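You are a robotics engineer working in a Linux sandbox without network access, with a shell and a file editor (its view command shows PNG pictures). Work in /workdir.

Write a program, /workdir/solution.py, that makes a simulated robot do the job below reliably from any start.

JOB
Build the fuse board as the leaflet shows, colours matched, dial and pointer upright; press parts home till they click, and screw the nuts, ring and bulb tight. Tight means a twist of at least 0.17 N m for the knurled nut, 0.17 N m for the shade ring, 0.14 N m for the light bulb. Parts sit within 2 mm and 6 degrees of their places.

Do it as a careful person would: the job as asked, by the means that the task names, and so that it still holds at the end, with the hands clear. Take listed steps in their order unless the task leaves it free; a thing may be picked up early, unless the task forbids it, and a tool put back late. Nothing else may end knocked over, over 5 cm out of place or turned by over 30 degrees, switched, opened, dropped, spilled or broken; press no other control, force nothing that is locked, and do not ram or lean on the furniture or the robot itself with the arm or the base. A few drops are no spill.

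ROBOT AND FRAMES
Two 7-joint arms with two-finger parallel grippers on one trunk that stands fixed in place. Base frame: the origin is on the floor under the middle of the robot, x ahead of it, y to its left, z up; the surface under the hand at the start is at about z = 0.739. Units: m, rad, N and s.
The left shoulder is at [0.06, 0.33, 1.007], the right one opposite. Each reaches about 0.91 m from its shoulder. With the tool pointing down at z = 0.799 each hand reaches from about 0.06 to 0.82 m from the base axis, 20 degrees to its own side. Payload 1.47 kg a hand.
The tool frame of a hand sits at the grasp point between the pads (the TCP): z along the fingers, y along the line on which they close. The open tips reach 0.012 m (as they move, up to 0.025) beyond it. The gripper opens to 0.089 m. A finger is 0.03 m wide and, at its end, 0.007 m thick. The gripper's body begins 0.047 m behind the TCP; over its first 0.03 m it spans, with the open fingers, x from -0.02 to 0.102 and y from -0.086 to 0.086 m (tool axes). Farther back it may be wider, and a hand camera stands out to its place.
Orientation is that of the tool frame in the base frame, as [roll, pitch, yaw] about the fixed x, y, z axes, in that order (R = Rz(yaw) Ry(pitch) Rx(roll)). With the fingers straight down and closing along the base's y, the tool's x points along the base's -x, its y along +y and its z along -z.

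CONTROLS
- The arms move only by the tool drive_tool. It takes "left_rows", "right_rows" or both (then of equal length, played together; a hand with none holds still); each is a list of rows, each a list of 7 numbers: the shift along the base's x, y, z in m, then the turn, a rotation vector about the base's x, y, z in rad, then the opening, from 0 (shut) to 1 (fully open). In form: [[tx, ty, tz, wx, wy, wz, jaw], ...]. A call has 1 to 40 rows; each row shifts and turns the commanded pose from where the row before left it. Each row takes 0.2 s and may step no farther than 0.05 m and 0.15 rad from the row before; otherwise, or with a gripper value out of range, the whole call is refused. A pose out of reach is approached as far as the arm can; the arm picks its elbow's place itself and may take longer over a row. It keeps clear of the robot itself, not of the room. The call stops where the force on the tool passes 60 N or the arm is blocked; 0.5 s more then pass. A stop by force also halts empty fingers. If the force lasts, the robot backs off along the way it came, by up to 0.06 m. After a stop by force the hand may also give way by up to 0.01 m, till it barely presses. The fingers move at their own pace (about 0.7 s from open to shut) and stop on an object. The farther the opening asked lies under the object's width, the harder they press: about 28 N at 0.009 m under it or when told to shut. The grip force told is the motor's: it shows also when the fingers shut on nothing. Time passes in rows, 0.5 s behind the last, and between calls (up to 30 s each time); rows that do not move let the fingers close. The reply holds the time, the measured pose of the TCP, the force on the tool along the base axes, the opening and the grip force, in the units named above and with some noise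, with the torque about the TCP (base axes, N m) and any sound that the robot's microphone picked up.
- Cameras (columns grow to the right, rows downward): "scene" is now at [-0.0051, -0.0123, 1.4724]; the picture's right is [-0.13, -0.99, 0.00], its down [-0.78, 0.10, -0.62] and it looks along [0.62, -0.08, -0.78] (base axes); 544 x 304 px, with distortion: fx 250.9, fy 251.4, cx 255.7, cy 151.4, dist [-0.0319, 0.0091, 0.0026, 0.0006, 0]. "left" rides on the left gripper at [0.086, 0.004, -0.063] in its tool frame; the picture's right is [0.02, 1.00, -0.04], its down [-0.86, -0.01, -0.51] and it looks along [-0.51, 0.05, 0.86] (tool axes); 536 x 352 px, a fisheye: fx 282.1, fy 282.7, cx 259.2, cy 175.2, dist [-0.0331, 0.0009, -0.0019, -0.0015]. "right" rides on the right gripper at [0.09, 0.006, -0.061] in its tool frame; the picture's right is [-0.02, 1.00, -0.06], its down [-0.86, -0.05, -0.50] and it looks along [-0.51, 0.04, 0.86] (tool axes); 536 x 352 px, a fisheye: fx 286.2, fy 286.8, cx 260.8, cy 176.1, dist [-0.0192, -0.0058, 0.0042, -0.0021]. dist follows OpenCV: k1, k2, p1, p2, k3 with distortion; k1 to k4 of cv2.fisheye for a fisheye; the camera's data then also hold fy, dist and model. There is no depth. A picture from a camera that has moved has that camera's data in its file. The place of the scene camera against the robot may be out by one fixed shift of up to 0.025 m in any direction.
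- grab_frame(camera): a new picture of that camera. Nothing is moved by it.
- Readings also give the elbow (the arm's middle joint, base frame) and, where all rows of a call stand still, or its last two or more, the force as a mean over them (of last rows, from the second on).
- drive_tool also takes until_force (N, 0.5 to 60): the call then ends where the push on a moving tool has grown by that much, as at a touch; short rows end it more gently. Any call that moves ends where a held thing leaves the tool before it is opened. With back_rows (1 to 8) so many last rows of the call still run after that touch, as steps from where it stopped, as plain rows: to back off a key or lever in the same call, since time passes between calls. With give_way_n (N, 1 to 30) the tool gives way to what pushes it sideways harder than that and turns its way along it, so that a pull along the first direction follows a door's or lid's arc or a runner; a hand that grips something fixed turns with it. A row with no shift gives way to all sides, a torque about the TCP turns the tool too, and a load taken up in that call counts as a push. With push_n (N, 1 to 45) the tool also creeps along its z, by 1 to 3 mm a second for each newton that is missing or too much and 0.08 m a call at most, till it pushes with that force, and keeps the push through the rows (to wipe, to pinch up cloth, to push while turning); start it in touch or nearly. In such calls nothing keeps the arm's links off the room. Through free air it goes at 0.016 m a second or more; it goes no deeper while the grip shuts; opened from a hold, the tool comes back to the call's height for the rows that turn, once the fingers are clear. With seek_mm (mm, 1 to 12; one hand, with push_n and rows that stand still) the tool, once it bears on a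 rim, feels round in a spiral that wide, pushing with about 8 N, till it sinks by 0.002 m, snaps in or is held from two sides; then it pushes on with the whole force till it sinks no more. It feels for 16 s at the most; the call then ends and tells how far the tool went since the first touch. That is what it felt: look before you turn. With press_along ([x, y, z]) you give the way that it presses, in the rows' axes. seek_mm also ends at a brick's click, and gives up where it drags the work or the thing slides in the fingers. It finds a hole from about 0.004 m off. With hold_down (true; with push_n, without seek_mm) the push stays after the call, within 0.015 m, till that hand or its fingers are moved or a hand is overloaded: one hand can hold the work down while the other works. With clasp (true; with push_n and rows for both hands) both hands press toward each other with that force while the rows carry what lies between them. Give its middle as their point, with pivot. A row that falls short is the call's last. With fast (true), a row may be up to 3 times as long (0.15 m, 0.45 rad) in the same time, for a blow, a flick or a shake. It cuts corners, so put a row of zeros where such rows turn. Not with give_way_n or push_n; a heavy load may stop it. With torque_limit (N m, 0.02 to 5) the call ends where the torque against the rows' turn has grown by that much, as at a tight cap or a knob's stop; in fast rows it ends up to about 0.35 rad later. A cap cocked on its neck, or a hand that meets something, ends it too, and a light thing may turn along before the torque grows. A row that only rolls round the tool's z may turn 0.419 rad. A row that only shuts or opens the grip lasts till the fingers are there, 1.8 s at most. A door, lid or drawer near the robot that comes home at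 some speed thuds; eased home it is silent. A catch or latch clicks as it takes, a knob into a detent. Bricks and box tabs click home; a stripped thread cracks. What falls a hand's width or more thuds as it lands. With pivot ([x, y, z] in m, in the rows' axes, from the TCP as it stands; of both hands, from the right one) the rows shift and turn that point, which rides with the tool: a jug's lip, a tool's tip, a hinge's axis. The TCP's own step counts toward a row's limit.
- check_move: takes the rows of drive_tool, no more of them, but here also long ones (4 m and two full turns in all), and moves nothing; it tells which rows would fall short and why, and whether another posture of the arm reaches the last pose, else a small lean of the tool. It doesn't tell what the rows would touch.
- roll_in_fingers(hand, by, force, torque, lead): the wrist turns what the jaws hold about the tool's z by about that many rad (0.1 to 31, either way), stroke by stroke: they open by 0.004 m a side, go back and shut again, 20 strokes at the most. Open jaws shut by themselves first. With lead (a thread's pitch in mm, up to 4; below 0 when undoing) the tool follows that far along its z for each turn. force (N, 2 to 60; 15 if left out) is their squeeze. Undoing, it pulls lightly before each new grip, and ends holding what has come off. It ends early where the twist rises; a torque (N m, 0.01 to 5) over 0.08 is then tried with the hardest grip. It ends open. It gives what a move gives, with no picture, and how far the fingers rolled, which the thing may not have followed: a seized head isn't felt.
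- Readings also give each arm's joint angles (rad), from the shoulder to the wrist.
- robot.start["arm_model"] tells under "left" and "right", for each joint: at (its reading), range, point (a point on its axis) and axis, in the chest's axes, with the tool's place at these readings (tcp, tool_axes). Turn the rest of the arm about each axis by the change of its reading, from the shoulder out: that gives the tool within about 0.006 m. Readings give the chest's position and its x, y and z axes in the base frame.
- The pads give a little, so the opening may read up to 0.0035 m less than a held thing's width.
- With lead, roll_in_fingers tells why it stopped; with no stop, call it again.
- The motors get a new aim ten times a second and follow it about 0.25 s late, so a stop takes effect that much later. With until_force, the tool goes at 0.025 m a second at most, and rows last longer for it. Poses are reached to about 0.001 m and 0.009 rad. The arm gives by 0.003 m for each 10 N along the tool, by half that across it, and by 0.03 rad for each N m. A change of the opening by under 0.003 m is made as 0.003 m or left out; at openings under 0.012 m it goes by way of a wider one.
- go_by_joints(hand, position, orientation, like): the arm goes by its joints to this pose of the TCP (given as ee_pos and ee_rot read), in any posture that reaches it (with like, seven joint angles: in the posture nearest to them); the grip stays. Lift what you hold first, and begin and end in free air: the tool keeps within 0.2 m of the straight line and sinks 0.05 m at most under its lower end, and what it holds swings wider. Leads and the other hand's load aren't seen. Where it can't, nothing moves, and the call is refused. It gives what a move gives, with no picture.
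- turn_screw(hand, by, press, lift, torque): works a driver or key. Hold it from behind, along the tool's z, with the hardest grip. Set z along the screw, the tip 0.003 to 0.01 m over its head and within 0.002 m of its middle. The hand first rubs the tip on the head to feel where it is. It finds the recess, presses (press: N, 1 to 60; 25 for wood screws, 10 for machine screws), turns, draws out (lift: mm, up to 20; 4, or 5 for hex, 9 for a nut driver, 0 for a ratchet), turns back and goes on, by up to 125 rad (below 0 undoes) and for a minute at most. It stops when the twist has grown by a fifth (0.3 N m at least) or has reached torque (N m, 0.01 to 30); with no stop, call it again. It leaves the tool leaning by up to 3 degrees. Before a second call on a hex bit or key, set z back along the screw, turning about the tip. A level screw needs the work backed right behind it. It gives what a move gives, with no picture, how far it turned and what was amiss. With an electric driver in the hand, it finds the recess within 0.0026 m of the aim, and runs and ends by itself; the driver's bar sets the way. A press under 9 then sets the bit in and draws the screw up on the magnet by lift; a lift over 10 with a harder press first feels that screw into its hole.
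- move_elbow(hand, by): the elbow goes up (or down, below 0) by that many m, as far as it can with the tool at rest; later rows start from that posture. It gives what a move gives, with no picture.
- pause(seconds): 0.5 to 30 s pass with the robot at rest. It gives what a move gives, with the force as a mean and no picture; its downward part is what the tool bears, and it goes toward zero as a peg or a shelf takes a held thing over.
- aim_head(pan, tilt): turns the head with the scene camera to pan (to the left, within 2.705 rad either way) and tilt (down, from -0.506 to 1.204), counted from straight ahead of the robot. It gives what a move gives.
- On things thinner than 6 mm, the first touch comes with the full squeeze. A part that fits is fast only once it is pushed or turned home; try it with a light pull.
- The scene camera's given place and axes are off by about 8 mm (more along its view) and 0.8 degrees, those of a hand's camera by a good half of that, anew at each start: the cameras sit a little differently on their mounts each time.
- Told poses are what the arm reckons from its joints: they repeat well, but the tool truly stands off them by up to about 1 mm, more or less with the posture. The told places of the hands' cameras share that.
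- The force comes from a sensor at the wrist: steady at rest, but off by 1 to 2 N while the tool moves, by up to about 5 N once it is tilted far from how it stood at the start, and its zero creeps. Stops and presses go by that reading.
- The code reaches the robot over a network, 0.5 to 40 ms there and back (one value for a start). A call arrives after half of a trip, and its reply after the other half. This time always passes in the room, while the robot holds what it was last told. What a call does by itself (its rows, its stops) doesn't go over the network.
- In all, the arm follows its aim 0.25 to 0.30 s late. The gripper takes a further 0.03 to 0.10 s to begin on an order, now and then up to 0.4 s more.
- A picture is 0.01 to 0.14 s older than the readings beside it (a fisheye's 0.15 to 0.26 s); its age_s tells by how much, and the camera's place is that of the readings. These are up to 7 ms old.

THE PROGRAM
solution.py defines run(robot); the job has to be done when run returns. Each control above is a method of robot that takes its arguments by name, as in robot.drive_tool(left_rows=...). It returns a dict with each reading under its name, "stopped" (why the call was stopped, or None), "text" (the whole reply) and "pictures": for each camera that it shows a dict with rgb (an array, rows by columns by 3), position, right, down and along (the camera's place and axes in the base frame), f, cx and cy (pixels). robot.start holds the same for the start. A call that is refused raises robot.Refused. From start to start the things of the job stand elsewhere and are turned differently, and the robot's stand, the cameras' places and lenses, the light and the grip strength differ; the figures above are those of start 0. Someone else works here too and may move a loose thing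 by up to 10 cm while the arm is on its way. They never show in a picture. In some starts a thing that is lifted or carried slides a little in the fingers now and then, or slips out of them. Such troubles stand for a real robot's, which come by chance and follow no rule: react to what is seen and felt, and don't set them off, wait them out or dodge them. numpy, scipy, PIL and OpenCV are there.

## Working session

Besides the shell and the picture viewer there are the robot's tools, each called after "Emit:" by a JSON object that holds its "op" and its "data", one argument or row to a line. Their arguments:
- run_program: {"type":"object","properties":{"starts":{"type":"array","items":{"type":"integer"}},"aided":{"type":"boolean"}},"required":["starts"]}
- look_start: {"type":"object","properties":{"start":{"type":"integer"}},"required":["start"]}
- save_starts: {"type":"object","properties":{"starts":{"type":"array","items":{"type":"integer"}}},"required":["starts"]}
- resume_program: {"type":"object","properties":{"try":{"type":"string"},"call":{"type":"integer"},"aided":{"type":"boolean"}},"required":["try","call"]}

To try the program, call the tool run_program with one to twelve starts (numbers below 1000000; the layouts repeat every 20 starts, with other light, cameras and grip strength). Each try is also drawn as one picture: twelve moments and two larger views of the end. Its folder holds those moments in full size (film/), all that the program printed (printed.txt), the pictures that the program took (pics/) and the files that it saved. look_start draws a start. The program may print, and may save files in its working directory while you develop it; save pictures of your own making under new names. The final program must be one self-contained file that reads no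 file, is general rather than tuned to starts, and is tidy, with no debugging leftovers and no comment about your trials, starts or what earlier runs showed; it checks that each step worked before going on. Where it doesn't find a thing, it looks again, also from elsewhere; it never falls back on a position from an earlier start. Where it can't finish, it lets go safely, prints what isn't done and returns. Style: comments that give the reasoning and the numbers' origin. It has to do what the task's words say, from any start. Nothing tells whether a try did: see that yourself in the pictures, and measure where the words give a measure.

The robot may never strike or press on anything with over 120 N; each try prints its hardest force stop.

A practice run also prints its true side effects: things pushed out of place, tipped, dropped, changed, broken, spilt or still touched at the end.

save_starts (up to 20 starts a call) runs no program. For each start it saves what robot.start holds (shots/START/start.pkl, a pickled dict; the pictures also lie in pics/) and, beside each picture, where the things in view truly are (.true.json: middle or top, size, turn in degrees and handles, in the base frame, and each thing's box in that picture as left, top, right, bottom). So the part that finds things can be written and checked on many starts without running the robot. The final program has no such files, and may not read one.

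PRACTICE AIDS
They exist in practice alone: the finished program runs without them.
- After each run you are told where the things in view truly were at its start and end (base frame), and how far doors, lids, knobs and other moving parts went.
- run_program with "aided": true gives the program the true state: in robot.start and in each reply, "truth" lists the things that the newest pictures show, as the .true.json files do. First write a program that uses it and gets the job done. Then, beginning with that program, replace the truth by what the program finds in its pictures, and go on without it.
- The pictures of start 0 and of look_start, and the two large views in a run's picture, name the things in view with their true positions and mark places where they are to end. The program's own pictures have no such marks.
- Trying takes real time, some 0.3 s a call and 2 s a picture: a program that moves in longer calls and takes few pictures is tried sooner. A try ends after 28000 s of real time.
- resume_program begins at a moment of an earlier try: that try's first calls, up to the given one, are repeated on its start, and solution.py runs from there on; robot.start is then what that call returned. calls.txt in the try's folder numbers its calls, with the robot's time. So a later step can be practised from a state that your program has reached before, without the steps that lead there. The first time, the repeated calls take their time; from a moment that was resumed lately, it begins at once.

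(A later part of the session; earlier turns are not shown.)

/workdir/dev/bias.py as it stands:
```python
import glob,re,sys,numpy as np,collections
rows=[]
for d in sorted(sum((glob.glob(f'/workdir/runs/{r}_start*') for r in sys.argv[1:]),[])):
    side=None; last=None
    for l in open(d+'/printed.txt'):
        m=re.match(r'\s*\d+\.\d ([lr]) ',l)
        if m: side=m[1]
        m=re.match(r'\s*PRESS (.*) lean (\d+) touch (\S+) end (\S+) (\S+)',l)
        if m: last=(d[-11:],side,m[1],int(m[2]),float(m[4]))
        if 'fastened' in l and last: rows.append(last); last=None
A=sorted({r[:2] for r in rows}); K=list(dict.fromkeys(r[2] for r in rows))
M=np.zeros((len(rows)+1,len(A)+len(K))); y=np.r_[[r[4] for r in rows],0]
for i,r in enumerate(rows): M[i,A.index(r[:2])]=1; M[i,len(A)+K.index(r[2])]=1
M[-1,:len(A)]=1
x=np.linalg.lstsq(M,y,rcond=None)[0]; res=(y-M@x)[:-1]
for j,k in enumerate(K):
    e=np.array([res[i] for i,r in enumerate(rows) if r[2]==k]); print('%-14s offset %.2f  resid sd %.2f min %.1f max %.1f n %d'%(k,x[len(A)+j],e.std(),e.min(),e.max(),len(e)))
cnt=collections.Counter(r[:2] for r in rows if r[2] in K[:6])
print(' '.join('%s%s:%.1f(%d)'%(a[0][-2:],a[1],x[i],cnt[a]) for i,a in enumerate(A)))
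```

```bash
cd /workdir && cat src/j_scene.py src/k_errand.py
```

```text
# ---------------------------------------------------------------------------------------------
# What lies where.

def footprint(shape, T):
    return cv2.convexHull((apply(T, shape.outer)[:, :2] / MM).astype('f4'))


def overlap(a, b):
    return cv2.intersectConvexConvex(a, b)[0] / min(cv2.contourArea(a), cv2.contourArea(b))


class Seat:
    def __init__(self, step, place, scale):
        self.step, self.colour = step, None
        self.entry, self.floor, self.top, self.rim, self.let_go = (
            length * scale * MM for length in (step.entry, step.floor, step.top, step.rim, step.let_go))
        self.pose = pose(np.array([*place, PANEL_TOP + step.home]) * scale * MM)


class Scene:
    """The board with what is built on it, its open seats, and the loose parts."""

    def __init__(self, robot):
        self.bench, self.ear = Bench(), Ear()
        self.finder = Finder(self.bench)
        self.arms = left, right = [Arm(robot, side, self.bench, self.ear) for side in SHOULDER]
        left.other, right.other = right, left
        self.parts, self.seats, self.done, self.doubts = [], [], [], []
        self.built, self.board_lost = None, False

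    def things(self, but=None):
        board = [(self.built, self.board)] if self.built else []
        return board + [(part.kind.shape, part.pose) for part in self.parts if part is not but]

    def furnish(self, taken=None):
        self.bench.furnish(self.things(taken), [(taken.kind.shape, taken.pose)] if taken else [])

    def chart(self, views):
        self.bench.clear[:] = TALLEST
        for view in views:
            self.bench.carve(view)
        if not self.seats:
            self.bench.find_wall()
        self.furnish()

    def survey(self, jitter=0.0):
        """Pictures of the whole bench, each arm taking its own half."""
        views = []
        for arm, ys in zip(self.arms, ((0.5, 0.29, 0.08), (-0.47, -0.27, -0.07))):
            arm.other.park()
            for x, y in [(0.4, y) for y in ys] + [(0.72, y) for y in ys[::-1]]:
                point = np.r_[(x, y) + jitter * CHANCE.uniform(-0.2, 0.2, 2), self.bench.top]
                if point @ self.bench.wall[0] < self.bench.wall[1] - 0.03:
                    with contextlib.suppress(Trouble):
                        views.append(arm.look_at(point, 0.32, jitter))
                        self.bench.carve(views[-1])
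                        self.bench.find_wall()
                        self.furnish()
        arm.park()
        return views

    def explore(self, start):
        bench, views = self.bench, [arm.view(start) for arm in self.arms]
        bench.learn_wood(views)
        self.chart(views)
        for jitter in (0, 0.3, 0.5):
            views += self.survey(jitter)
            errors = {side: rough_camera_error([v for v in views if v.side == side]) for side in SHOULDER}
            for view in views:
                view.correct(errors[view.side])
            with contextlib.suppress(Trouble):
                self.board, self.scale = calibrate(*self.finder.find_board(views), views, errors)
                shape = draw_board().scaled(self.scale)
                say('board', self.board[:3, 3], self.scale, [round(v.agreement(shape, self.board), 2) for v in views])  # DEV
                if max(view.agreement(shape, self.board) for view in views) > 0.5:
                    break
        else:
            raise Trouble('the board was not found')
        self.built, self.home, bench.top = shape, self.board, self.board[2, 3]
        for arm in self.arms:
            arm.camera_error = errors[arm.side]
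        bench.learn_wood(views)
        self.chart(views)
        self.finder.learn_panel(self.built, self.board, views)
        self.kinds = make_kinds(self.scale)
        self.seats = [Seat(step, place, self.scale) for step in STEPS for place in step.places]
        colours = self.finder.patch_colours(self.board, self.scale, views)
        for name in (LAMP, BASE, CARRIER):
            for seat, colour in zip(self.open_seats(name), colours):
                seat.colour = colour
        say('colours', colours)  # DEV
        self.take_stock(views)

    def review(self, name, views=()):
        """Forgets where the loose things were and surveys the bench anew, above all for this kind."""
        views = [*views, *self.survey(0.3)]
        self.find_board_again(views)
        self.parts = [part for part in self.parts if part.seated]
        self.chart(views)
        self.take_stock(views, name)

    def open_seats(self, name):
        return [seat for seat in self.seats if seat.step.name == name]

    def loose(self, name):
        return [part for part in self.parts if part.kind.name == name]

    def beyond_board(self, points):
        """How far outside the board's outline the points lie."""
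        local = np.abs(apply(inverse(self.board), points)[..., :2])
        return (local - np.multiply(BOARD_SIZE, self.scale * MM / 2)).max(-1)

    def take_stock(self, views, name=None, near=None):
        """Searches the pictures for the parts that are missing.

        With a name, only for that kind: it may have fallen, so also tipped over and on the board.
        Grain and shadows pass for a part up to a merit of 0.5, so less only counts as the best of the whole bench.
        """
        bench = self.bench
        missing = {kind: len(self.open_seats(kind.name)) + (kind.name == STAND) - len(self.loose(kind.name))
                   for kind in self.kinds.values()}
        wanted = [(kind, rest) for kind in missing if missing[kind] > 0
                  for rest in (range(len(kind.rests)) if kind.name == name else [kind.lies])]
        spots = bench.grid(16)[cv2.blur((bench.maps[0] == 0).astype('f4'), (41, 41))[::16, ::16] > 0.05]
        spots = spots[self.beyond_board(spots) > -0.02]
        if name:
            panel = bench.grid(16, PANEL_TOP * self.scale * MM)
            spots = np.vstack([spots, panel[self.beyond_board(panel) < 0.02]])
        spots = spots[np.min([np.linalg.norm((spots - at)[:, :2], axis=1) for at in SHOULDER.values()], 0) < 0.93]
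        if near is not None:
            spots = spots[np.linalg.norm((spots - near)[:, :2], axis=1) < 0.25]
        fitted = [footprint(self.kinds[seat.step.name].shape, self.board @ seat.pose) for seat in self.done]
        found = [(merit, Part(kind, tints, T))
                 for merit, kind, tints, T in self.finder.search(wanted, spots, views, self.things())
                 if all(overlap(footprint(kind.shape, T), outline) < 0.5 for outline in fitted)]
        for seat in self.open_seats(name):
            found += self.look_in(seat, views, near)
        found = [(merit * self.trust(part), part) for merit, part in found]
        least = 0.3 if near is None else 0.5
        for merit, part in sorted(found, key=lambda f: -f[0]):
            on_panel = part.ground > bench.top + 0.01
            if on_panel == (self.beyond_board(part.spot) < 0) and missing[part.kind] > 0 and merit > least:
                outline = footprint(part.kind.shape, part.pose)
                if all(overlap(outline, footprint(*thing)) < 0.15 for thing in self.things()[int(on_panel):]):
                    missing[part.kind] -= 1
                    self.parts.append(part)
                    say('found', part.kind.name, part.spot, '%.2f tilt %.0f' % (merit, angle_between(part.pose[:3, 2], Z) / DEG))  # DEV
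        self.furnish()

    def trust(self, part):
        """A sighting counts less among the other job's things at the far right, and where it has misled before."""
        doubts = sum(kind is part.kind and np.linalg.norm(spot - part.spot) < 0.02 for kind, spot in self.doubts)
        return 0.8 ** (doubts + 2 * (part.spot[1] < -0.68))

    def look_in(self, seat, views, lost_at):
        """Sightings (merit, part) of a part that has dropped into this seat.

        It shows poorly there. So if it was lost right above, that is reason enough to go and feel.
        """
        kind, home, found = self.kinds[seat.step.name], self.board @ seat.pose, []
        above = lost_at is not None and np.linalg.norm((lost_at - home[:3, 3])[:2]) < 0.012
        views = self.finder.best_views(home[:3, 3] + 0.04 * Z, views, (), 2)
        for share in (0.1, 0.4, 0.7) if views else ():
            T = raised(home, share * seat.entry)
            part = Part(kind, self.finder.tints(self.finder.tones_of(kind.shape, T, views, TINT)), T)
            part.rest_at(fit(kind.shape, T, views, FREE[2:3], others=self.things()), home[2, 3] + seat.floor)
            part.stays = above or seat.colour in (None, max(part.tints, key=part.tints.get))
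            found.append((max(self.finder.merit(kind.shape, part.pose, views, self.things()) - 0.1, 0.51 * above), part))
        return found

    def overlook(self, point, span, jitter=0.0):
        """A picture of a point by the nearer arm, or else by the other."""
        for arm in sorted(self.arms, key=lambda arm: np.linalg.norm(SHOULDER[arm.side] - point)):
            with contextlib.suppress(Trouble):
                arm.other.park()
                view = arm.look_at(point, span, jitter)
                self.bench.carve(view)
                return view
        raise Trouble('no view of that place')

    def look_for(self, part, near):
        """Looks for a part that is gone: from two sides where it was last, then over the whole bench."""
        self.forget(part)
        if near is None:
            self.doubts.append((part.kind, near := part.spot))
        name, near = part.kind.name, np.r_[near[:2], self.bench.top]
        known, views = len(self.loose(name)), []
        with contextlib.suppress(Trouble):
            views += [self.overlook(near, 0.26, 0.05)]
            if self.beyond_board(near) < 0 and not self.follow_board(views[0]):
                self.find_board_again()
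            views += [self.overlook(near, 0.26, 1.0)]
        self.take_stock(views, name, near)
        if len(self.loose(name)) == known:
            self.review(name, views)

    def confirm(self, part, view):
        """Takes a part's pose from a close look; tells whether it is there at all."""
        kind, others = part.kind, self.things(part)
        self.bench.carve(view)
        best = expected = self.finder.examine(kind, part.pose, [view], others)
        terms, rivals = self.finder.terms, []  # DEV
        if not part.seated:
            rivals = self.finder.search([(kind, rest) for rest in range(len(kind.rests))], [part.spot], [view], others)
            # It takes more to show that the part lies on another face than that it has shifted.
            best = max([expected, *rivals],
                       key=lambda s: s[0] + 0.04 * (s is expected) + 0.05 * (s[3][2, :3] @ part.pose[2, :3] > 0.9))
        merit, _, tints, T = best
        say('confirm', kind.name, '%.2f' % expected[0], terms.round(2), 'rivals', [('%.2f' % r[0], int(angle_between(r[3][:3, 2], Z) / DEG)) for r in rivals[:3]], 'moved', ((T - part.pose)[:2, 3] / MM).round(1), check(view, kind, T))  # DEV
        if merit > 0.33:
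            part.tints, part.pose = tints, T
        return merit > 0.33 or part.seated

    def tick_off(self, part, seat):
        self.built.join(part.kind.shape, seat.pose)
        self.seats.remove(seat)
        self.done.append(seat)
        self.ear.clicks = 0
        self.forget(part)

    def forget(self, part):
        self.parts.remove(part)
        self.furnish()

    def move_board(self, T):
        self.bench.vacate(self.things()[:1])
        for part in self.parts:
            if part.ground > self.bench.top + 0.01:
                part.pose = T @ inverse(self.board) @ part.pose
        self.board = T

    def follow_board(self, view, in_hand=()):
        """Takes the board's pose from a close look; tells whether it is about where it was.

        A part that feels for its seat may shove it by some millimetres.
        """
        others, best, agreement = [*in_hand, *self.things()[1:]], self.board, 0
        for shift in [0 * X, *0.007 * circle(6)]:
            T = fit(self.built, nudged(self.board, shift), [view], FLAT, (9, 6, 4, 3, 2, 2), others)
            if (a := view.agreement(self.built, T, others)) > agreement:
                best, agreement = T, a
            if agreement > 0.68:
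                break
        say('board moved', ((best - self.board)[:2, 3] / MM).round(1), (turn_of(best @ inverse(self.board))[2] / DEG).round(2), 'agree %.2f' % agreement)  # DEV
        if agreement > 0.48:
            self.move_board(best)
        return agreement > 0.48

    def find_board_again(self, views=None):
        self.board_lost = True
        views = views or [self.overlook(self.board[:3, 3], 0.38, jitter) for jitter in (0.1, 0.5)]
        fits = [fit(self.built, T, views, FLAT, (12, 12, 9, 9, 6, 6, 4, 3, 2))
                for T in (self.board, *self.finder.find_moved_board(self.board, self.scale, views))]
        agreements = np.array([[view.agreement(self.built, T) for view in views] for T in fits])
        best = agreements.sum(1).argmax()
        say('board found again', fits[best][:2, 3], agreements[best].round(2))  # DEV
        if agreements[best].max() < 0.48:
            raise Trouble('the board is not in sight')
        self.move_board(fits[best])
        self.board_lost = False
        self.furnish()


# ---------------------------------------------------------------------------------------------
# One move of one part.

CHAMFER = 2.2 * MM      # a part that is deeper than this has found its seat


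class Gone(Trouble):
    """The part is to be looked for: near the place where it has got to, or else near where it was missed."""

    def __init__(self, why, part, place=None):
        super().__init__(why)
        self.part, self.place = part, place


class Errand:
    """patience widens what passes for a sound hold, once that has been refused a few times."""

    def __init__(self, scene, part, move, patience=1.0):
        self.scene, self.part, self.move, self.patience = scene, part, move, patience
        self.arm, self.shape, self.held = move.arm, part.kind.shape, move.held

    def holds(self):
        return self.arm.jaw == 0 and self.arm.gap > 5 * MM

    def check_hold(self):
        if self.arm.stopped:
            self.arm.drive(rows=3)      # emptied fingers take a moment to shut
        if not self.holds():
            raise Gone('it slipped out of the fingers', self.part, self.last_held_at)
        self.last_held_at = (self.arm.tool @ self.held)[:3, 3]

    def in_hand(self, view, before):
        """The held part's seeming pose in the tool's frame, and how far off before that is (pixels).

        One camera can't tell where along its line of sight the part is, so this only serves to
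        notice a slide, not to make up for it.
        """
        x, y, z = view.tool[:3, :3].T
        freedom = np.array([np.r_[x, 0, 0, 0], np.r_[y, 0, 0, 0], np.r_[z, 0, 0, 0], np.r_[0, 0, 0, y]])
        before = view.tool @ before
        fits = [fit(self.shape, before, [view], freedom, (3, 3, 2, 2))]
        fits += [fit(self.shape, nudged(before, slide * (x + z)), [view], freedom, (9, 6, 4, 3, 2))
                 for slide in (0, 3 * MM, -3 * MM, 6 * MM)]
        merits = [view.agreement(self.shape, T) + 0.15 * (T is fits[0]) for T in fits]
        best = fits[np.argmax(merits)]
        shift = view.project(apply(best, self.shape.outer)) - view.project(apply(before, self.shape.outer))
        say('in hand', np.round(merits, 2), 'px %.1f' % np.linalg.norm(shift, axis=1).mean(), check(view, self.part.kind, view.tool @ self.held))  # DEV
        return inverse(view.tool) @ best, np.linalg.norm(shift, axis=1).mean() if max(merits) > 0.35 else 12

    def grip(self):
        arm, move = self.arm, self.move
        # A stretched arm jerks, which can pass for a touch; a real one comes again.
        if all(arm.feel_to(move.pick, 0.02) > 3 * MM for _ in range(2)):
            raise Trouble('the fingers met something')
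        if arm.stopped:
            arm.drive(1.5 * MM * Z)
        self.held = pose(apply(inverse(arm.tool), move.pick[:3, 3]) * (1, 0, 1)) @ move.held
        self.last_held_at = arm.tool[:3, 3]
        arm.drive(gap=0)
        if not self.holds():
            raise Gone('the fingers shut on nothing', self.part)
        # A long part may jam by its corners, which does no harm if it is only carried level.
        wider = 4 * MM * (not move.final and move.pick[2, :3] @ move.drop[2, :3] > 0.99)
        if abs(arm.gap - move.width - wider) > (2 if move.final else 4) * MM * self.patience + wider:
            arm.drive(gap=move.opening)
            raise Trouble('the grip is askew')

    def is_caught(self, free):
        """Tries the held part with a light pull; free is the upward force on the hand in the air."""
        for _ in range(5):
            self.arm.drive(1.5 * MM * Z, rows=2)
            if self.arm.force[2] < free - 2:
                self.arm.drive(-1.5 * MM * Z)
                return True
        return False

    def take(self):
        arm, move, part = self.arm, self.move, self.part
        free = arm.force[2]
        self.grip()
        if move.final:
            self.seen, off = self.in_hand(arm.look(), self.held)
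            if off > 8 * self.patience:
                arm.drive(gap=move.opening)
                raise Trouble('it is not held as planned')
        if part.seated and self.is_caught(free):
            part.stays = True
            arm.drive(gap=move.opening)
            raise Trouble('it is caught in its seat')
        self.scene.bench.vacate([(self.shape, part.pose)])
        arm.drive(RISE * Z, step=0.02)
        self.check_hold()

    def carry(self, drop):
        joints = self.arm.postures(drop[None], RISE)[0]
        try:
            if np.isnan(joints[0]):
                raise Trouble('its place is out of reach')
            self.arm.travel(joints, apply(self.held, self.shape.outer[::3]))
        finally:
            self.check_hold()

    def set_down(self, drop):
        """Lowers the part onto the bench, or back to where it was taken, till it rests."""
        arm, part, back = self.arm, self.part, drop is self.move.pick
        self.carry(drop)
        left = arm.feel_to(raised(drop, -4 * MM), 0.012)
        say('set down at %.1f' % (left / MM - 4))  # DEV
        self.check_hold()
        if left > 0.016 and not back:
            arm.rise_to(drop[2, 3] + RISE)
            self.scene.bench.block([(self.shape, drop @ self.move.held)], left)
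            raise Trouble('something is in the way')
        arm.drive(gap=arm.gap + SLACK)
        arm.rise_to(drop[2, 3] + RISE)
        if not back:
            part.rest_at(drop @ self.move.held)
            part.rest_at(raised(part.pose, self.scene.bench.top - part.ground))

    def work_in(self, home, seat):
        """Lowers the part into its seat. Tells whether it is in, and how far above home."""
        arm, goal, rim = self.arm, raised(home, seat.let_go), seat.entry - seat.let_go
        left = arm.feel_to(goal, rim + 0.004)
        for _ in range(4):
            start = arm.tool[2, 3]
            if left < (3 * MM if seat.let_go else rim - 4 * MM) or not self.holds():
                break
            # On a chamfer a push is enough; on the flat it has to feel its way.
            arm.press(6, lambda: arm.tool[2, 3] < start - 1.5 * MM, seek=left > rim - CHAMFER)
            before, left = left, arm.feel_to(goal, rim)
            say('worked from %.1f to %.1f' % (before / MM, left / MM))  # DEV
            if left > before - MM:
                break
        return left < rim - CHAMFER, seat.let_go + left

    def thread_on(self, home):
        """Starts the nut on its stud with a short turn. It hardly sinks by that, so a pull has to tell."""
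        arm, above = self.arm, self.arm.tool
        for aside in np.vstack([0 * X, 1.8 * MM * circle(6)[[0, 2, 4, 1, 3, 5]]]):
            arm.reach(nudged(raised(home, (above - home)[2, 3]), aside))
            free, left = arm.force[2], arm.feel_to(nudged(home, aside), 0.012)
            arm.drive(-2 * MM * Z, -0.5 * Z, pivot=(arm.tool[:3, :3] @ self.held[:3, 3]).tolist())
            caught = self.is_caught(free)
            say('thread', aside / MM, 'left %.1f' % (left / MM), caught)  # DEV
            if caught or not self.holds():
                break
        return caught, left

    def insert(self, seat):
        """Sets the part into its seat and lets go of it."""
        arm, scene, part = self.arm, self.scene, self.part
        self.carry(self.move.drop)
        view, place = arm.look(), inverse(scene.board) @ self.move.drop @ self.move.held
        self.check_hold()
        if self.in_hand(view, self.seen)[1] > 3 * self.patience:
            raise Trouble('it has slid in the fingers')
        if not scene.follow_board(view, [(self.shape, arm.tool @ self.held)]):
            scene.board_lost = True
            raise Trouble('the board has been moved')
        place = scene.board @ place @ turn(arm.winding(0.7) * (part.kind.name == NUT) * Z)
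        home = place @ inverse(self.held)
        arm.reach(raised(home, seat.entry + 0.012))
        is_in, left = self.thread_on(home) if part.kind.name == NUT else self.work_in(home, seat)
        say('insert left %.1f of %.1f' % (left / MM, seat.entry / MM))  # DEV
        self.check_hold()
        if not is_in:
            arm.rise_to(home[2, 3] + RISE)
            raise Trouble('it did not go in')
        arm.drive(gap=self.move.width + SLACK / 2)
        part.rest_at(raised(place, min(left, THREAD) if seat.let_go else left), place[2, 3] + seat.floor)
```

```bash
cd /workdir && cat src/a_head.py src/h_find.py; cat dev/dev_log.py; cat dev/replay.py; cat /tmp/t2.py
```

```text
"""Builds the fuse board from the loose parts on the bench.

Lengths are metres, except in the drawings of the parts: those are millimetres of a kit whose
board is 330 mm long. A kit differs from it by one common factor, which is measured on the board.
"""
import collections
import contextlib
import itertools

import cv2
import numpy as np
from scipy import ndimage
from scipy.spatial.transform import Rotation

cv2.setNumThreads(1)

MM = 0.001
DEG = np.pi / 180
X, Y, Z = np.eye(3)
CHANCE = np.random.default_rng(0)       # varies a retry


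class Trouble(Exception):
    """A step did not work out; the caller looks again and retries."""


# ---------------------------------------------------------------------------------------------
# Poses are 4 x 4 matrices.

def unit(v):
    return v / (np.linalg.norm(v, axis=-1, keepdims=True) + 1e-12)


def dot(a, b):
    return np.einsum('...i,...i->...', a, b)


def cross(a, b):
    return a[..., [1, 2, 0]] * b[..., [2, 0, 1]] - a[..., [2, 0, 1]] * b[..., [1, 2, 0]]


def wrap(angle):
    return (angle + np.pi) % (2 * np.pi) - np.pi


def pose(at=(0, 0, 0), axes=np.eye(3)):
    T = np.eye(4)
    T[:3, :3], T[:3, 3] = axes, at
    return T


def turn(vector):
    return pose(axes=cv2.Rodrigues(np.array(vector, float))[0])


def turn_of(T):
    return Rotation.from_matrix(T[:3, :3]).as_rotvec()


def inverse(T):
    return pose(-T[:3, :3].T @ T[:3, 3], T[:3, :3].T)


def apply(T, points):
    return np.asarray(points) @ T[:3, :3].T + T[:3, 3]


def nudged(T, shift=(0, 0, 0), spin=(0, 0, 0)):
    """T shifted along, and turned in place about, the outer frame's axes."""
    return pose(T[:3, 3] + shift, turn(spin)[:3, :3] @ T[:3, :3])


def distance(A, B):
    return np.linalg.norm(A[:3, 3] - B[:3, 3])


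def angle_between(a, b):
    return np.arccos(np.clip(dot(unit(a), unit(b)), -1, 1))


def swing(a, b):
    """The shortest turn that takes direction a to direction b."""
    return unit(cross(a, b)) * angle_between(a, b)


def circle(n):
    a = np.arange(n) * 2 * np.pi / n
    return np.stack([np.cos(a), np.sin(a), 0 * a], 1)


def spread(a, b, step):
    """The middles of equal pieces of the line from a to b, each at most one step long."""
    a, b = np.array(a, float), np.array(b, float)
    n = max(1, int(np.ceil(np.linalg.norm(b - a) / step)))
    return a + np.multiply.outer((np.arange(n) + 0.5) / n, b - a)


# ---------------------------------------------------------------------------------------------
# Finding things in the pictures.

RED, YELLOW, BLUE = 'red', 'yellow', 'blue'
GROUND, EDGE_LAYER = ANY + 1, ANY + 2       # the layers that follow the paints'
AIM_HEIGHT = 0.015                          # about the middle of a part

# Mean and spread of each paint's tones, less the panel's in the same camera.
TONES = {WHITE: ((0.16, 0.11, 0.15), (0.04, 0.06, 0.32)), BLACK: ((0.18, 0.08, -1.0), (0.06, 0.09, 0.32)),
         BRASS: ((0.35, 0.6, -0.35), (0.06, 0.11, 0.38)), BROWN: ((0.47, 0.33, -0.85), (0.08, 0.1, 0.3)),
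         STEEL: ((0.18, 0.1, -0.3), (0.06, 0.09, 0.3)), PANEL: ((0, 0, 0), (0.03, 0.03, 0.25)),
         RED: ((1.05, 0.22, -0.7), (0.35, 0.15, 0.35)), YELLOW: ((0.36, 1.1, -0.4), (0.06, 0.42, 0.33)),
         BLUE: ((-0.12, -0.45, -0.6), (0.2, 0.22, 0.3)), TIMBER: ((0.38, 0.38, -0.7), (0.12, 0.2, 0.4))}


def likelihood(tones, mean, spread):
    """A density with long tails, as shade and blur often carry a pixel far from its paint."""
    far = (tones - np.float32(mean)) / np.float32(spread)
    return (1 + dot(far, far) / 6) ** -4.5 / np.prod(spread)


class Finder:
    def __init__(self, bench):
        self.bench, self.panel = bench, {}

    def find_board(self, views):
        """A rough pose and size: the panel is the one large thing with a cool colour."""
        grid = self.bench.grid(2, PANEL_TOP * MM)
        tones, weights = 0, 1e-9
        for view in views:
            pixels = view.project(grid)
            weight = view.shows(pixels)[..., None] * unit(view.eye - grid)[..., 2:] ** 6
            tones, weights = tones + weight * (sample(view.tones, pixels) - self.bench.wood[view.side]), weights + weight
        tones = (tones / weights).astype('f4')
        broad = cv2.medianBlur((tones * 100 + 150).clip(0, 255).astype('u1'), 29) / 100 - 1.5
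        within = (np.abs(grid[..., 0] - 0.55) < 0.25) & (grid @ self.bench.wall[0] < self.bench.wall[1] - 0.1)
        redness = np.where(within & (grid[..., 1] > -0.45), cv2.blur(broad[..., 0], (15, 15)), 9)
        seed = np.unravel_index(redness.argmin(), redness.shape)
        mask = np.linalg.norm((tones - broad[seed]) / (0.075, 0.11, 0.6), axis=2) < 1
        labels = cv2.connectedComponents(cv2.morphologyEx(mask.astype('u1'), cv2.MORPH_OPEN, disc(2)))[1]
        near = labels[(np.linalg.norm(grid - grid[seed], axis=2) < 0.1) & (labels > 0)]
        if not len(near):
            raise Trouble('the board is not in sight')
        middle, size, angle = cv2.minAreaRect(grid[labels == np.bincount(near).argmax()][:, :2].astype('f4'))
        T = pose((*middle, self.bench.top)) @ turn((angle + 90 * (size[0] < size[1])) * DEG * Z)
        scale = (sum(size) + 0.01) / sum(BOARD_SIZE) / MM
        # The coloured patches tell which edge is the top.
        patches = np.array([(x + dx, PATCH_Y, 0) for x in WAYS for dx in (-8, 0, 8)]) * scale * MM
        colour = np.linalg.norm((tones - broad[seed])[..., :2], axis=2)
        return max((T, T @ turn(np.pi * Z)),
                   key=lambda T: colour[tuple(self.bench.cells(apply(T, patches)).T // 2)].sum()), scale

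    def find_moved_board(self, board, scale, views):
        """Rough poses near the former one: those whose outline best parts the panel's colour from the rest."""
        rim = circle(48) / np.abs(circle(48)).max(1, keepdims=True) * (*BOARD_SIZE, 0) / 2
        rims = (np.vstack([0.92 * rim, 1.08 * rim]) + PANEL_TOP * Z) * scale * MM
        poses = np.array([nudged(board, shift, yaw * DEG * Z) for yaw in range(-30, 31, 5)
                          for shift in np.mgrid[-12:13, -12:13, 0:1].reshape(3, -1).T * 0.01])
        scores = 0
        for view in views:
            panel = (self.paint_layers(view.tones, view.side)[PANEL] - 0.5) * (view.valid > 0)
            scores += sample(panel, view.project(carried(poses, rims))) @ np.repeat((1, -1), len(rim))
        return poses[np.argsort(scores)[-4:]]

    def tones_of(self, shape, T, views, paint):
        """The tones of the pixels that show this paint of the shape."""
        tones = []
        for view in views:
            points, _, paints = shape.skin_seen(apply(inverse(T), view.eye))
            pixels = view.project(apply(T, points[paints == paint]))
            tones.append(sample(view.tones, pixels)[view.shows(pixels)] - self.panel.get(view.side, 0))
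        return np.vstack(tones)

    def learn_panel(self, board, T, views):
        self.panel = {side: np.median(self.tones_of(board, T, [v for v in views if v.side == side], PANEL), 0)
                      for side in self.bench.wood}

    @staticmethod
    def tints(tones):
        """How far these tones, on the whole, depart from white towards each tint."""
        hue = unit((tones[:, :2] - TONES[WHITE][0][:2]).sum(0))
        return {c: hue @ unit(np.subtract(TONES[c][0], TONES[WHITE][0])[:2]) for c in (RED, YELLOW, BLUE)}

    def patch_colours(self, board, scale, views):
        """The colours of the three ways, from left to right; the board bears the leaflet's marks."""
        tints = []
        for x in WAYS:
            points = apply(board, np.array([(x + dx, PATCH_Y, PANEL_TOP) for dx in (-8, 0, 8)]) * scale * MM)
            tints.append(self.tints(np.vstack([sample(v.tones, v.project(points)) - self.panel[v.side]
                                               for v in self.best_views(points[1], views, (), 3)])))
        return max(itertools.permutations(tints[0]), key=lambda order: sum(t[c] for t, c in zip(tints, order)))

    def paint_layers(self, tones, side, outside=True):
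        """For each paint, and for the ground, how much these tones speak for it (0 to 1)."""
        wood = self.bench.wood[side].copy()
        # The light falls unevenly, so the wood's brightness is taken from among these tones.
        alike = np.linalg.norm((tones - wood)[..., :2], axis=-1) < 0.06
        wood[2] = np.median(np.r_[tones[alike & outside][:, 2], wood[2]])
        wood = likelihood(tones, wood, (0.03, 0.04, 0.17))
        p = {paint: likelihood(tones - self.panel[side], *TONES[paint]) for paint in TONES}
        p[TINT], p[ANY] = p[RED] + p[YELLOW] + p[BLUE], 3.0
        ground = wood + p[PANEL]
        return np.array([p[k] / (p[k] + (wood if k == PANEL else ground) + 3) for k in range(GROUND)]
                        + [ground / (ground + 3)], 'f4')

    def merit(self, shape, T, views, others=()):
        """How well the pictures agree with the shape at T (0 to 1): colours, edges, surroundings."""
        sums, totals = np.zeros(3), np.full(3, 1e-9)
        for view in views:
            points, areas, paints = shape.skin_seen(apply(inverse(T), view.eye))
            pixels = view.project(apply(T, points))
            areas = areas * (view.shows(pixels) & ~view.hidden(apply(T, points), others)) / areas.sum()
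            edges = view.project(view.outline(shape, T, others)[0])
            if len(edges) < 8:
                continue
            ring = around(edges, 2 + 2.5 * MM * view.focal[0] / np.linalg.norm(view.eye - T[:3, 3]))
            layers = self.paint_layers(sample(view.tones, np.vstack([pixels, ring])), view.side,
                                       np.arange(-len(pixels), 16) >= 0)
            painted = areas * (paints != ANY)
            sums += (painted @ layers[paints, np.arange(len(paints))], areas.sum() * view.agreement(shape, T, others),
                     view.shows(ring) @ layers[GROUND, -16:])
            totals += painted.sum(), areas.sum(), view.shows(ring).sum()
        self.terms = sums / totals  # DEV
        colours, edges, ground = sums / totals
        return (0.45 * colours + 0.55 * edges) * (0.4 + 0.6 * ground) * min(1, totals[1] / 0.3)

    @staticmethod
    def best_views(point, views, others, count):
        """The pictures that show this place nearest, steepest and least covered."""
        places = point + np.vstack([0.03 * circle(8), 0.012 * circle(8)])
        worth = [np.mean(v.shows(v.project(places)) & ~v.hidden(places, others)) ** 3
                 * (v.eye[2] - point[2]) / np.linalg.norm(v.eye - point) ** 2.5 for v in views]
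        return [views[i] for i in np.argsort(worth)[::-1][:count] if worth[i] > max(0.2, 0.4 * max(worth))]

    def scan(self, view, spot, wanted):
        """The best template of each (kind, rest) within 3 cm of a spot: (score, kind, rest, pose)."""
        sight = unit(view.eye - spot - AIM_HEIGHT * Z)
        facing, slant = turn(np.arctan2(sight[1], sight[0]) * Z), np.arccos(sight[2])
        axes = (facing @ turn(slant * Y))[:3, :2].T * PIXEL
        pixels = view.project(spot + AIM_HEIGHT * Z + np.moveaxis(np.mgrid[-69:70, -69:70], 0, -1) @ axes)
        rgb = cv2.GaussianBlur(sample(view.rgb, pixels).astype('f4'), (0, 0), 0.7)
        across, down = (cv2.Sobel(rgb, -1, i, 1 - i) / 4 for i in (1, 0))
        rises = np.array([np.linalg.norm(down * c - across * s, axis=2) for c, s, _ in circle(12)[:6]])
        rises *= (rises / (rises.max(0) + 1)) ** 4
        layers = np.vstack([self.paint_layers(sample(view.tones, pixels), view.side), rises / (rises + 14)])
        layers = (np.where(view.shows(pixels), layers, 0.35) * 255).astype('u1')
        windows = np.lib.stride_tricks.sliding_window_view(layers, (39, 39), (1, 2))
        for kind, rest in wanted:
            poses, t = kind.looks(rest, round(slant / 0.2) * 0.2)
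            scores = windows[t[..., 0], t[..., 1] + 50, t[..., 2] + 50].sum(1, dtype='u2')
            i, *place = np.unravel_index(scores.argmax(), scores.shape)
            shift = np.subtract(place, 19) @ axes
            yield scores.max() / 96 / 255, kind, rest, pose(spot + shift - sight * shift[2] / sight[2]) @ facing @ poses[i]

    def search(self, wanted, spots, views, others):
        """Sightings (merit, kind, tints, pose) of the wanted (kind, rest) near these spots, best first."""
        guesses = [guess for spot in spots for view in self.best_views(spot + AIM_HEIGHT * Z, views, others, 1)
                   for guess in self.scan(view, spot, wanted)]
        tried, sightings = {pair: [] for pair in wanted}, []
        for score, kind, rest, T in sorted(guesses, key=lambda g: -g[0]):
            before = tried[kind, rest]
            if score > 0.35 and len(before) < 10 and all(distance(T, U) > 0.01 for U in before):
                before.append(T)
                best = self.best_views(apply(T, kind.shape.middle), views, others, 3)
                if best:
                    sightings.append(self.examine(kind, T, best, others))
        return sorted(sightings, key=lambda s: -s[0])

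    def examine(self, kind, T, views, others):
        size = views[0].focal[0] * MM / np.linalg.norm(views[0].eye - T[:3, 3])
        T = fit(kind.shape, T, views, FLAT, np.maximum(2, size * np.array([3.5, 2.5, 2, 1.5, 1])), others)
        tints = self.tints(self.tones_of(kind.shape, T, views, TINT))
        return self.merit(kind.shape, T, views, others), kind, tints, T


import pickle, time, os
np.set_printoptions(precision=4, suppress=True, linewidth=200)
PLAIN = ('clock', 'left_', 'right_', 'chest', 'head pan', 'left joints', 'right joints', 'stops so far', 'stopped in row', 'hardest press')
T0 = time.time()
NPIC = [0]
def say(*a):
    print('   ', *a, flush=True)
SCENE = []
def log_call(arm, rep, control, k):
    arm.reply = rep
    extra = [l for l in rep['text'].split('\n') if not l.startswith(PLAIN)]
    opts = {a: b for a, b in k.items() if a not in ('left_rows', 'right_rows', 'hand', 'position', 'orientation', 'like')}
    rows = k.get(arm.side + '_rows')
    if rows: opts['d'] = (np.array(rows)[:, :3].sum(0) / MM).round(1).tolist()
    if 'like' in k and np.abs(arm.joints - k['like']).max() > 0.1: opts['DQ'] = (arm.joints - k['like']).round(2).tolist()
    stop = (rep['stopped'] or '').split(';')[0].replace('the force on the tool changed by as much as was asked', 'FORCE')
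    print('%6.1f' % rep['clock'], arm.side[0], control[:5], *['%s=%s' % o for o in opts.items()], (arm.tool[:3, 3] / MM).round(1).tolist(), 'F', rep[arm.side + '_ft_force'],
          'g%.1f' % (arm.gap / MM), stop, *extra, flush=True)
def log_picture(arm, reply):
    with open('log.pkl', 'ab') as f:
        pickle.dump((arm.side, reply, arm.reply, arm.camera_error), f)
    say('picture', NPIC[0], 'real %.0f cpu %.0f' % (time.time() - T0, time.process_time())); NPIC[0] += 1
    arm.truth = reply.get('truth', [])
    TRUTH[:] = arm.truth
TRUTH = []
def check(view, kind, T):
    p = apply(T, kind.shape.middle)
    c = [t for t in TRUTH if kind.name in t['name']]
    if not c: return ''
    t = min(c, key=lambda t: np.linalg.norm(p - t['centre']))
    d = (t['centre'] - p)
    return 'TRUE-est(tool) %s tilt %s yaw %s/%.0f' % ((d @ view.tool[:3, :3] / MM).round(1), t['tilt'], t['yaw'], np.arctan2(T[1, 0], T[0, 0]) / DEG)
import zlib, glob
ONLY = ()
class Recorder:
    def __init__(s, robot): s.robot, s.start, s.Refused, s.clock, s.n = robot, robot.start, robot.Refused, robot.start['clock'], 0
    def put(s, *item):
        with open('tape.pkl', 'ab') as f: pickle.dump(item, f)
    def __getattr__(s, control):
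        def call(**k):
            s.n += 1
            try: rep = getattr(s.robot, control)(**k)
            except s.Refused as e:
                s.put(control, k, str(e)); raise
            s.clock = rep.get('clock', s.clock)
            s.put(control, k, NPIC[0] if control == 'grab_frame' else {a: b for a, b in rep.items() if a not in ('pictures', 'truth')})
            return rep
        return call
ARM_KEYS = 'jaw camera_error parked camera tool joints gap force torque stopped'.split()
def state_of(job):
    s, b = job.scene, job.bench
    return dict(clear=zlib.compress(b.clear.tobytes()), bench={k: getattr(b, k) for k in ('top', 'wall', 'wood')}, panel=s.finder.panel,
                scene={k: v for k, v in vars(s).items() if k not in ('bench', 'finder', 'arms', 'parts', 'seats', 'doubts', 'built', 'kinds', 'done', 'ear')}, ear=dict(vars(s.ear)),
                seats=[(t.step.name, t.pose, t.colour) for t in s.seats], doubts=[(k.name, p) for k, p in s.doubts],
                parts=[dict(vars(p), kind=p.kind.name) for p in s.parts], arms=[{k: getattr(a, k) for k in ARM_KEYS} for a in s.arms],
                job={k: v for k, v in vars(job).items() if k not in ('scene', 'bench', 'ear')}, chance=CHANCE.bit_generator.state)
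def job_of(d, robot, start):
    real, robot.start = robot.start, start
    s = Scene(robot); robot.start = real; b = s.bench; job = Job(s)
    b.clear = np.frombuffer(zlib.decompress(d['clear']), 'f4').reshape(MAP_SIZE).copy(); vars(b).update(d['bench']); s.finder.panel = d['panel']
    vars(s.ear).update(d.get('ear', {})); vars(s).update(d['scene']); vars(job).update(d['job']); CHANCE.bit_generator.state = d['chance']
    s.kinds, s.built = make_kinds(s.scale), draw_board().scaled(s.scale)
    for t in [Seat(step, place, s.scale) for step in STEPS for place in step.places]:
        m = [c for n, T, c in d['seats'] if n == t.step.name and np.allclose(T[:2], t.pose[:2], atol=2e-3)]
        if m: t.colour = m[0]; s.seats.append(t)
        elif not ONLY or t.step.name in ONLY: s.built.join(s.kinds[t.step.name].shape, t.pose); s.done.append(t)
    s.doubts = [(s.kinds[n], p) for n, p in d['doubts']]
    for p in d['parts']:
        s.parts.append(Part(s.kinds[p['kind']], p['tints'], p['pose'])); vars(s.parts[-1]).update(p, kind=s.kinds[p['kind']])
    for a, v in zip(s.arms, d['arms']): vars(a).update(v)
    s.furnish()
    return job
_advance = Job.advance
def advance(job, step):
    r = job.scene.arms[0].robot
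    if isinstance(r, Recorder): r.put('state', (r.n, r.clock, step.name), state_of(job))
    say('@ call', r.n)
    return _advance(job, step)
Job.advance = advance
def readlog(path):
    out = []
    with open(path, 'rb') as f:
        while True:
            try: out.append(pickle.load(f))
            except (EOFError, pickle.UnpicklingError): return out
def resumed(robot):
    for path in sorted(glob.glob('/workdir/runs/*/tape.pkl'))[::-1]:
        for item in readlog(path):
            if item[0] == 'state' and abs(item[1][1] - robot.start['clock']) < 2 and all(
                    np.allclose(a['tool'][:3, 3], robot.start[n + '_ee_pos'], atol=1e-3) for n, a in zip(SHOULDER, item[2]['arms'])):
                job = job_of(item[2], robot, pickle.load(open('/workdir/shots/0/start.pkl', 'rb'))); SCENE.append(job.scene)
                try: job.build(); print('The fuse board is built.')
                except Trouble as e: print('Stopped:', e)
                return
    print('NO STATE')
_run = run
def run(robot):
    import traceback
    try:
        (resumed if robot.start['clock'] > 0 else _run)(Recorder(robot))
        sc = SCENE[0]; v = sc.overlook(sc.board[:3, 3], 0.25); say('FINAL picture', NPIC[0] - 1)
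        for t in TRUTH:
            b = [t for t in TRUTH if t['name'] == 'fuse board'][0]
            B = pose((*b['centre'][:2], b['foot_top_z'][0])) @ turn(b['yaw'] * DEG * Z)
            say('END', t['name'], (apply(inverse(B), t['centre']) / MM / sc.scale).round(1), 'yaw', (t['yaw'] - b['yaw'] + 180) % 360 - 180, 'tilt', t['tilt'])
    except Exception: print(traceback.format_exc())
    print('\n' * 2500)
# exec this; job=restore('018_start2', time) ; job.advance(job.step) replays from the tape
exec(open('/workdir/dev/load.py').read()); exec(compile(open('/workdir/dev/dev_log.py').read(),'dev_log','exec'))
def log_picture(arm, reply): TRUTH[:]=reply.get('truth',[]); say('picture',arm.robot.pic)
class Diverged(Exception): pass
class Tape:
    class Refused(Exception): pass
    def __init__(s,run,items,n): s.run,s.items,s.start,s.pics,s.n=run,[i for i in items if i[0]!='state'],None,None,n
    def __getattr__(s,control):
        def call(**k):
            c,kk,rep=s.items.pop(0); s.n+=1
            if c!=control: raise Diverged((c,control))
            if isinstance(rep,str): raise s.Refused(rep)
            if c=='grab_frame':
                s.pics=s.pics or readlog(f'/workdir/runs/{s.run}/log.pkl'); s.pic=rep; return s.pics[rep][1]
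            return rep
        return call
def restore(run,t):
    items=readlog(f'/workdir/runs/{run}/tape.pkl'); i=[i for i,x in enumerate(items) if x[0]=='state' and x[1][1]<=t][-1]
    job=job_of(items[i][2],Tape(run,items[i:],items[i][1][0]),pickle.load(open('/workdir/shots/0/start.pkl','rb')))
    print('restored',items[i][1]); return job,[s for s in STEPS if s.name==items[i][1][2]][0]
exec(open('/workdir/dev/replay.py').read())
job,step=restore('041_start61',1745); sc=job.scene; b=sc.bench
p=sc.loose(BULB)[0]; sc.furnish(p); P=Planner(sc.arms,b,p.kind); arm=sc.arms[1]
end=P.on_bench(p.kind.rests[1],fall=0.007)
poses = pose(p.spot) @ SPINS @ pose(-p.spot) @ p.pose
start=Stage(poses,p.ground)
for pinch in p.kind.pinches:
    grips,costs,falls=P.grips(pinch,start,end); print('pinch',pinch.width,len(pinch.tools),len(grips))
    for k in (0,1,2,3,21,22,23):
        tools=poses[k]@grips; lean=np.arccos(-tools[:,2,2])/DEG
        flange = tools[:, :3, 3] - WRIST_TO_TCP[2] * tools[:, :3, 2]; d=np.linalg.norm(flange-SHOULDER['right'],axis=1)
        for i in np.argsort(d)[:4]:
          if d[i]<.76:
            T=tools[i:i+1]
            print(k,'lean %.0f flange %.3f room %.1f'%(lean[i],d[i],b.hand_room(T,min(.089,pinch.width+.012))[0]*1000),[int(np.isfinite(joint_angles('right',raised(T,h),0,bend)[0,0])) for bend in (1,-1) for h in (0,RISE)],arm.postures(T)[0].round(2),arm.postures(T,RISE)[0,0])
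```

```bash
cd /workdir && python3 dev/bias.py 041 040 2>&1 | tail -40; grep -n "found" runs/041_start63/printed.txt | head -40
```

```text
cable bush     offset 0.02  resid sd 0.17 min -0.5 max 0.4 n 40
pilot lamp     offset 0.32  resid sd 0.16 min -0.3 max 0.6 n 60
selector knob  offset 1.00  resid sd 0.18 min -0.3 max 0.5 n 20
voltmeter      offset 0.79  resid sd 0.16 min -0.4 max 0.3 n 20
fuse base      offset 0.26  resid sd 0.13 min -0.3 max 0.4 n 60
fuse carrier   offset 1.08  resid sd 0.28 min -0.7 max 0.8 n 60
neutral block  offset 0.26  resid sd 0.13 min -0.3 max 0.2 n 20
brass link     offset 0.55  resid sd 0.14 min -0.3 max 0.2 n 20
knurled nut    offset 1.03  resid sd 0.15 min -0.3 max 0.3 n 38
lamp holder    offset 0.44  resid sd 0.21 min -0.4 max 0.5 n 19
shade ring     offset -0.15  resid sd 0.84 min -2.4 max 0.7 n 19
light bulb     offset 0.33  resid sd 0.27 min -0.4 max 0.4 n 18
20l:-0.3(2) 20r:0.5(11) 25l:-0.1(1) 25r:0.3(12) 29l:-0.4(7) 29r:-0.4(6) 34l:-0.7(6) 34r:1.3(7) 35l:-0.8(4) 35r:-0.3(9) 36l:0.8(3) 36r:-0.8(10) 37l:-0.5(1) 37r:0.8(12) 38l:0.2(5) 38r:-0.1(8) 39l:0.1(11) 39r:0.2(2) 53l:0.4(5) 53r:-0.6(8) 61l:0.2(7) 61r:0.3(6) 62l:-0.5(7) 62r:-0.4(6) 63l:0.1(3) 63r:0.2(10) 64l:-0.3(4) 64r:2.2(9) 66l:-0.5(10) 66r:0.1(3) 67l:0.3(5) 67r:0.3(8) 68l:-0.9(13) 68r:0.2(0) 70l:0.0(7) 70r:-0.1(6) 71l:-0.0(11) 71r:0.0(2) 72l:-0.3(7) 72r:-0.3(6)
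45:    found cable bush [ 0.7563 -0.1719  0.7342] 0.91 tilt 0
46:    found cable bush [ 0.6727 -0.1577  0.7342] 0.91 tilt 0
47:    found lamp holder [ 0.6133 -0.2592  0.7342] 0.87 tilt 0
48:    found voltmeter [ 0.5692 -0.1615  0.7342] 0.85 tilt 0
49:    found selector knob [ 0.5724 -0.3846  0.7342] 0.85 tilt 0
50:    found fuse base [ 0.4559 -0.1615  0.7342] 0.83 tilt 0
51:    found fuse base [0.7461 0.2989 0.7342] 0.81 tilt 0
52:    found brass link [ 0.3791 -0.0702  0.7342] 0.81 tilt 0
53:    found knurled nut [ 0.6839 -0.3823  0.7342] 0.80 tilt 0
54:    found fuse base [0.3739 0.3008 0.7342] 0.79 tilt 0
55:    found fuse carrier [0.7084 0.4697 0.7342] 0.79 tilt 90
56:    found knurled nut [ 0.3749 -0.0166  0.7342] 0.79 tilt 0
57:    found fuse carrier [0.2584 0.2895 0.7342] 0.78 tilt 90
58:    found neutral block [0.6578 0.309  0.7342] 0.77 tilt 0
59:    found pilot lamp [0.4562 0.4345 0.7342] 0.74 tilt 79
60:    found pilot lamp [0.595  0.5478 0.7342] 0.72 tilt 79
61:    found pilot lamp [0.3614 0.3691 0.7342] 0.72 tilt 79
62:    found light bulb [ 0.3321 -0.2099  0.7342] 0.70 tilt 78
63:    found shade ring [0.747  0.0906 0.7342] 0.58 tilt 0
64:    found fuse carrier [ 0.8228 -0.5729  0.7342] 0.57 tilt 90
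65:    found bulb stand [ 0.7195 -0.2879  0.7342] 0.48 tilt 0
816:    board found again [0.588  0.0825] [0.   0.71 0.67 0.79 0.71 0.   0.69 0.72 0.78 0.77 0.77 0.49]
817:    found lamp holder [ 0.6129 -0.2592  0.7342] 0.86 tilt 0
818:    found fuse carrier [0.2595 0.289  0.7342] 0.83 tilt 90
819:    found neutral block [0.6575 0.3094 0.7342] 0.82 tilt 0
820:    found knurled nut [ 0.6839 -0.3821  0.7342] 0.80 tilt 0
821:    found fuse carrier [0.708  0.4695 0.7342] 0.79 tilt 90
822:    found brass link [ 0.3791 -0.0701  0.7342] 0.76 tilt 0
823:    found fuse carrier [0.5485 0.3807 0.7342] 0.76 tilt 90
824:    found light bulb [ 0.3328 -0.2126  0.7342] 0.76 tilt 78
825:    found knurled nut [ 0.3749 -0.0165  0.7342] 0.76 tilt 0
826:    found shade ring [0.7469 0.0906 0.7342] 0.59 tilt 0
827:    found bulb stand [ 0.7195 -0.2864  0.7342] 0.50 tilt 0
891:    board found again [0.588  0.0823] [0.33 0.6  0.76 0.78 0.76 0.43 0.66 0.57 0.79 0.79 0.6  0.5 ]
892:    found lamp holder [ 0.613  -0.2592  0.7342] 0.86 tilt 0
893:    found neutral block [0.6572 0.309  0.7342] 0.82 tilt 0
894:    found light bulb [ 0.334  -0.2122  0.7342] 0.79 tilt 78
895:    found knurled nut [ 0.3754 -0.0162  0.7342] 0.79 tilt 0
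896:    found fuse carrier [0.2598 0.2894 0.7342] 0.79 tilt 90
897:    found knurled nut [ 0.6833 -0.3815  0.7342] 0.78 tilt 0
```

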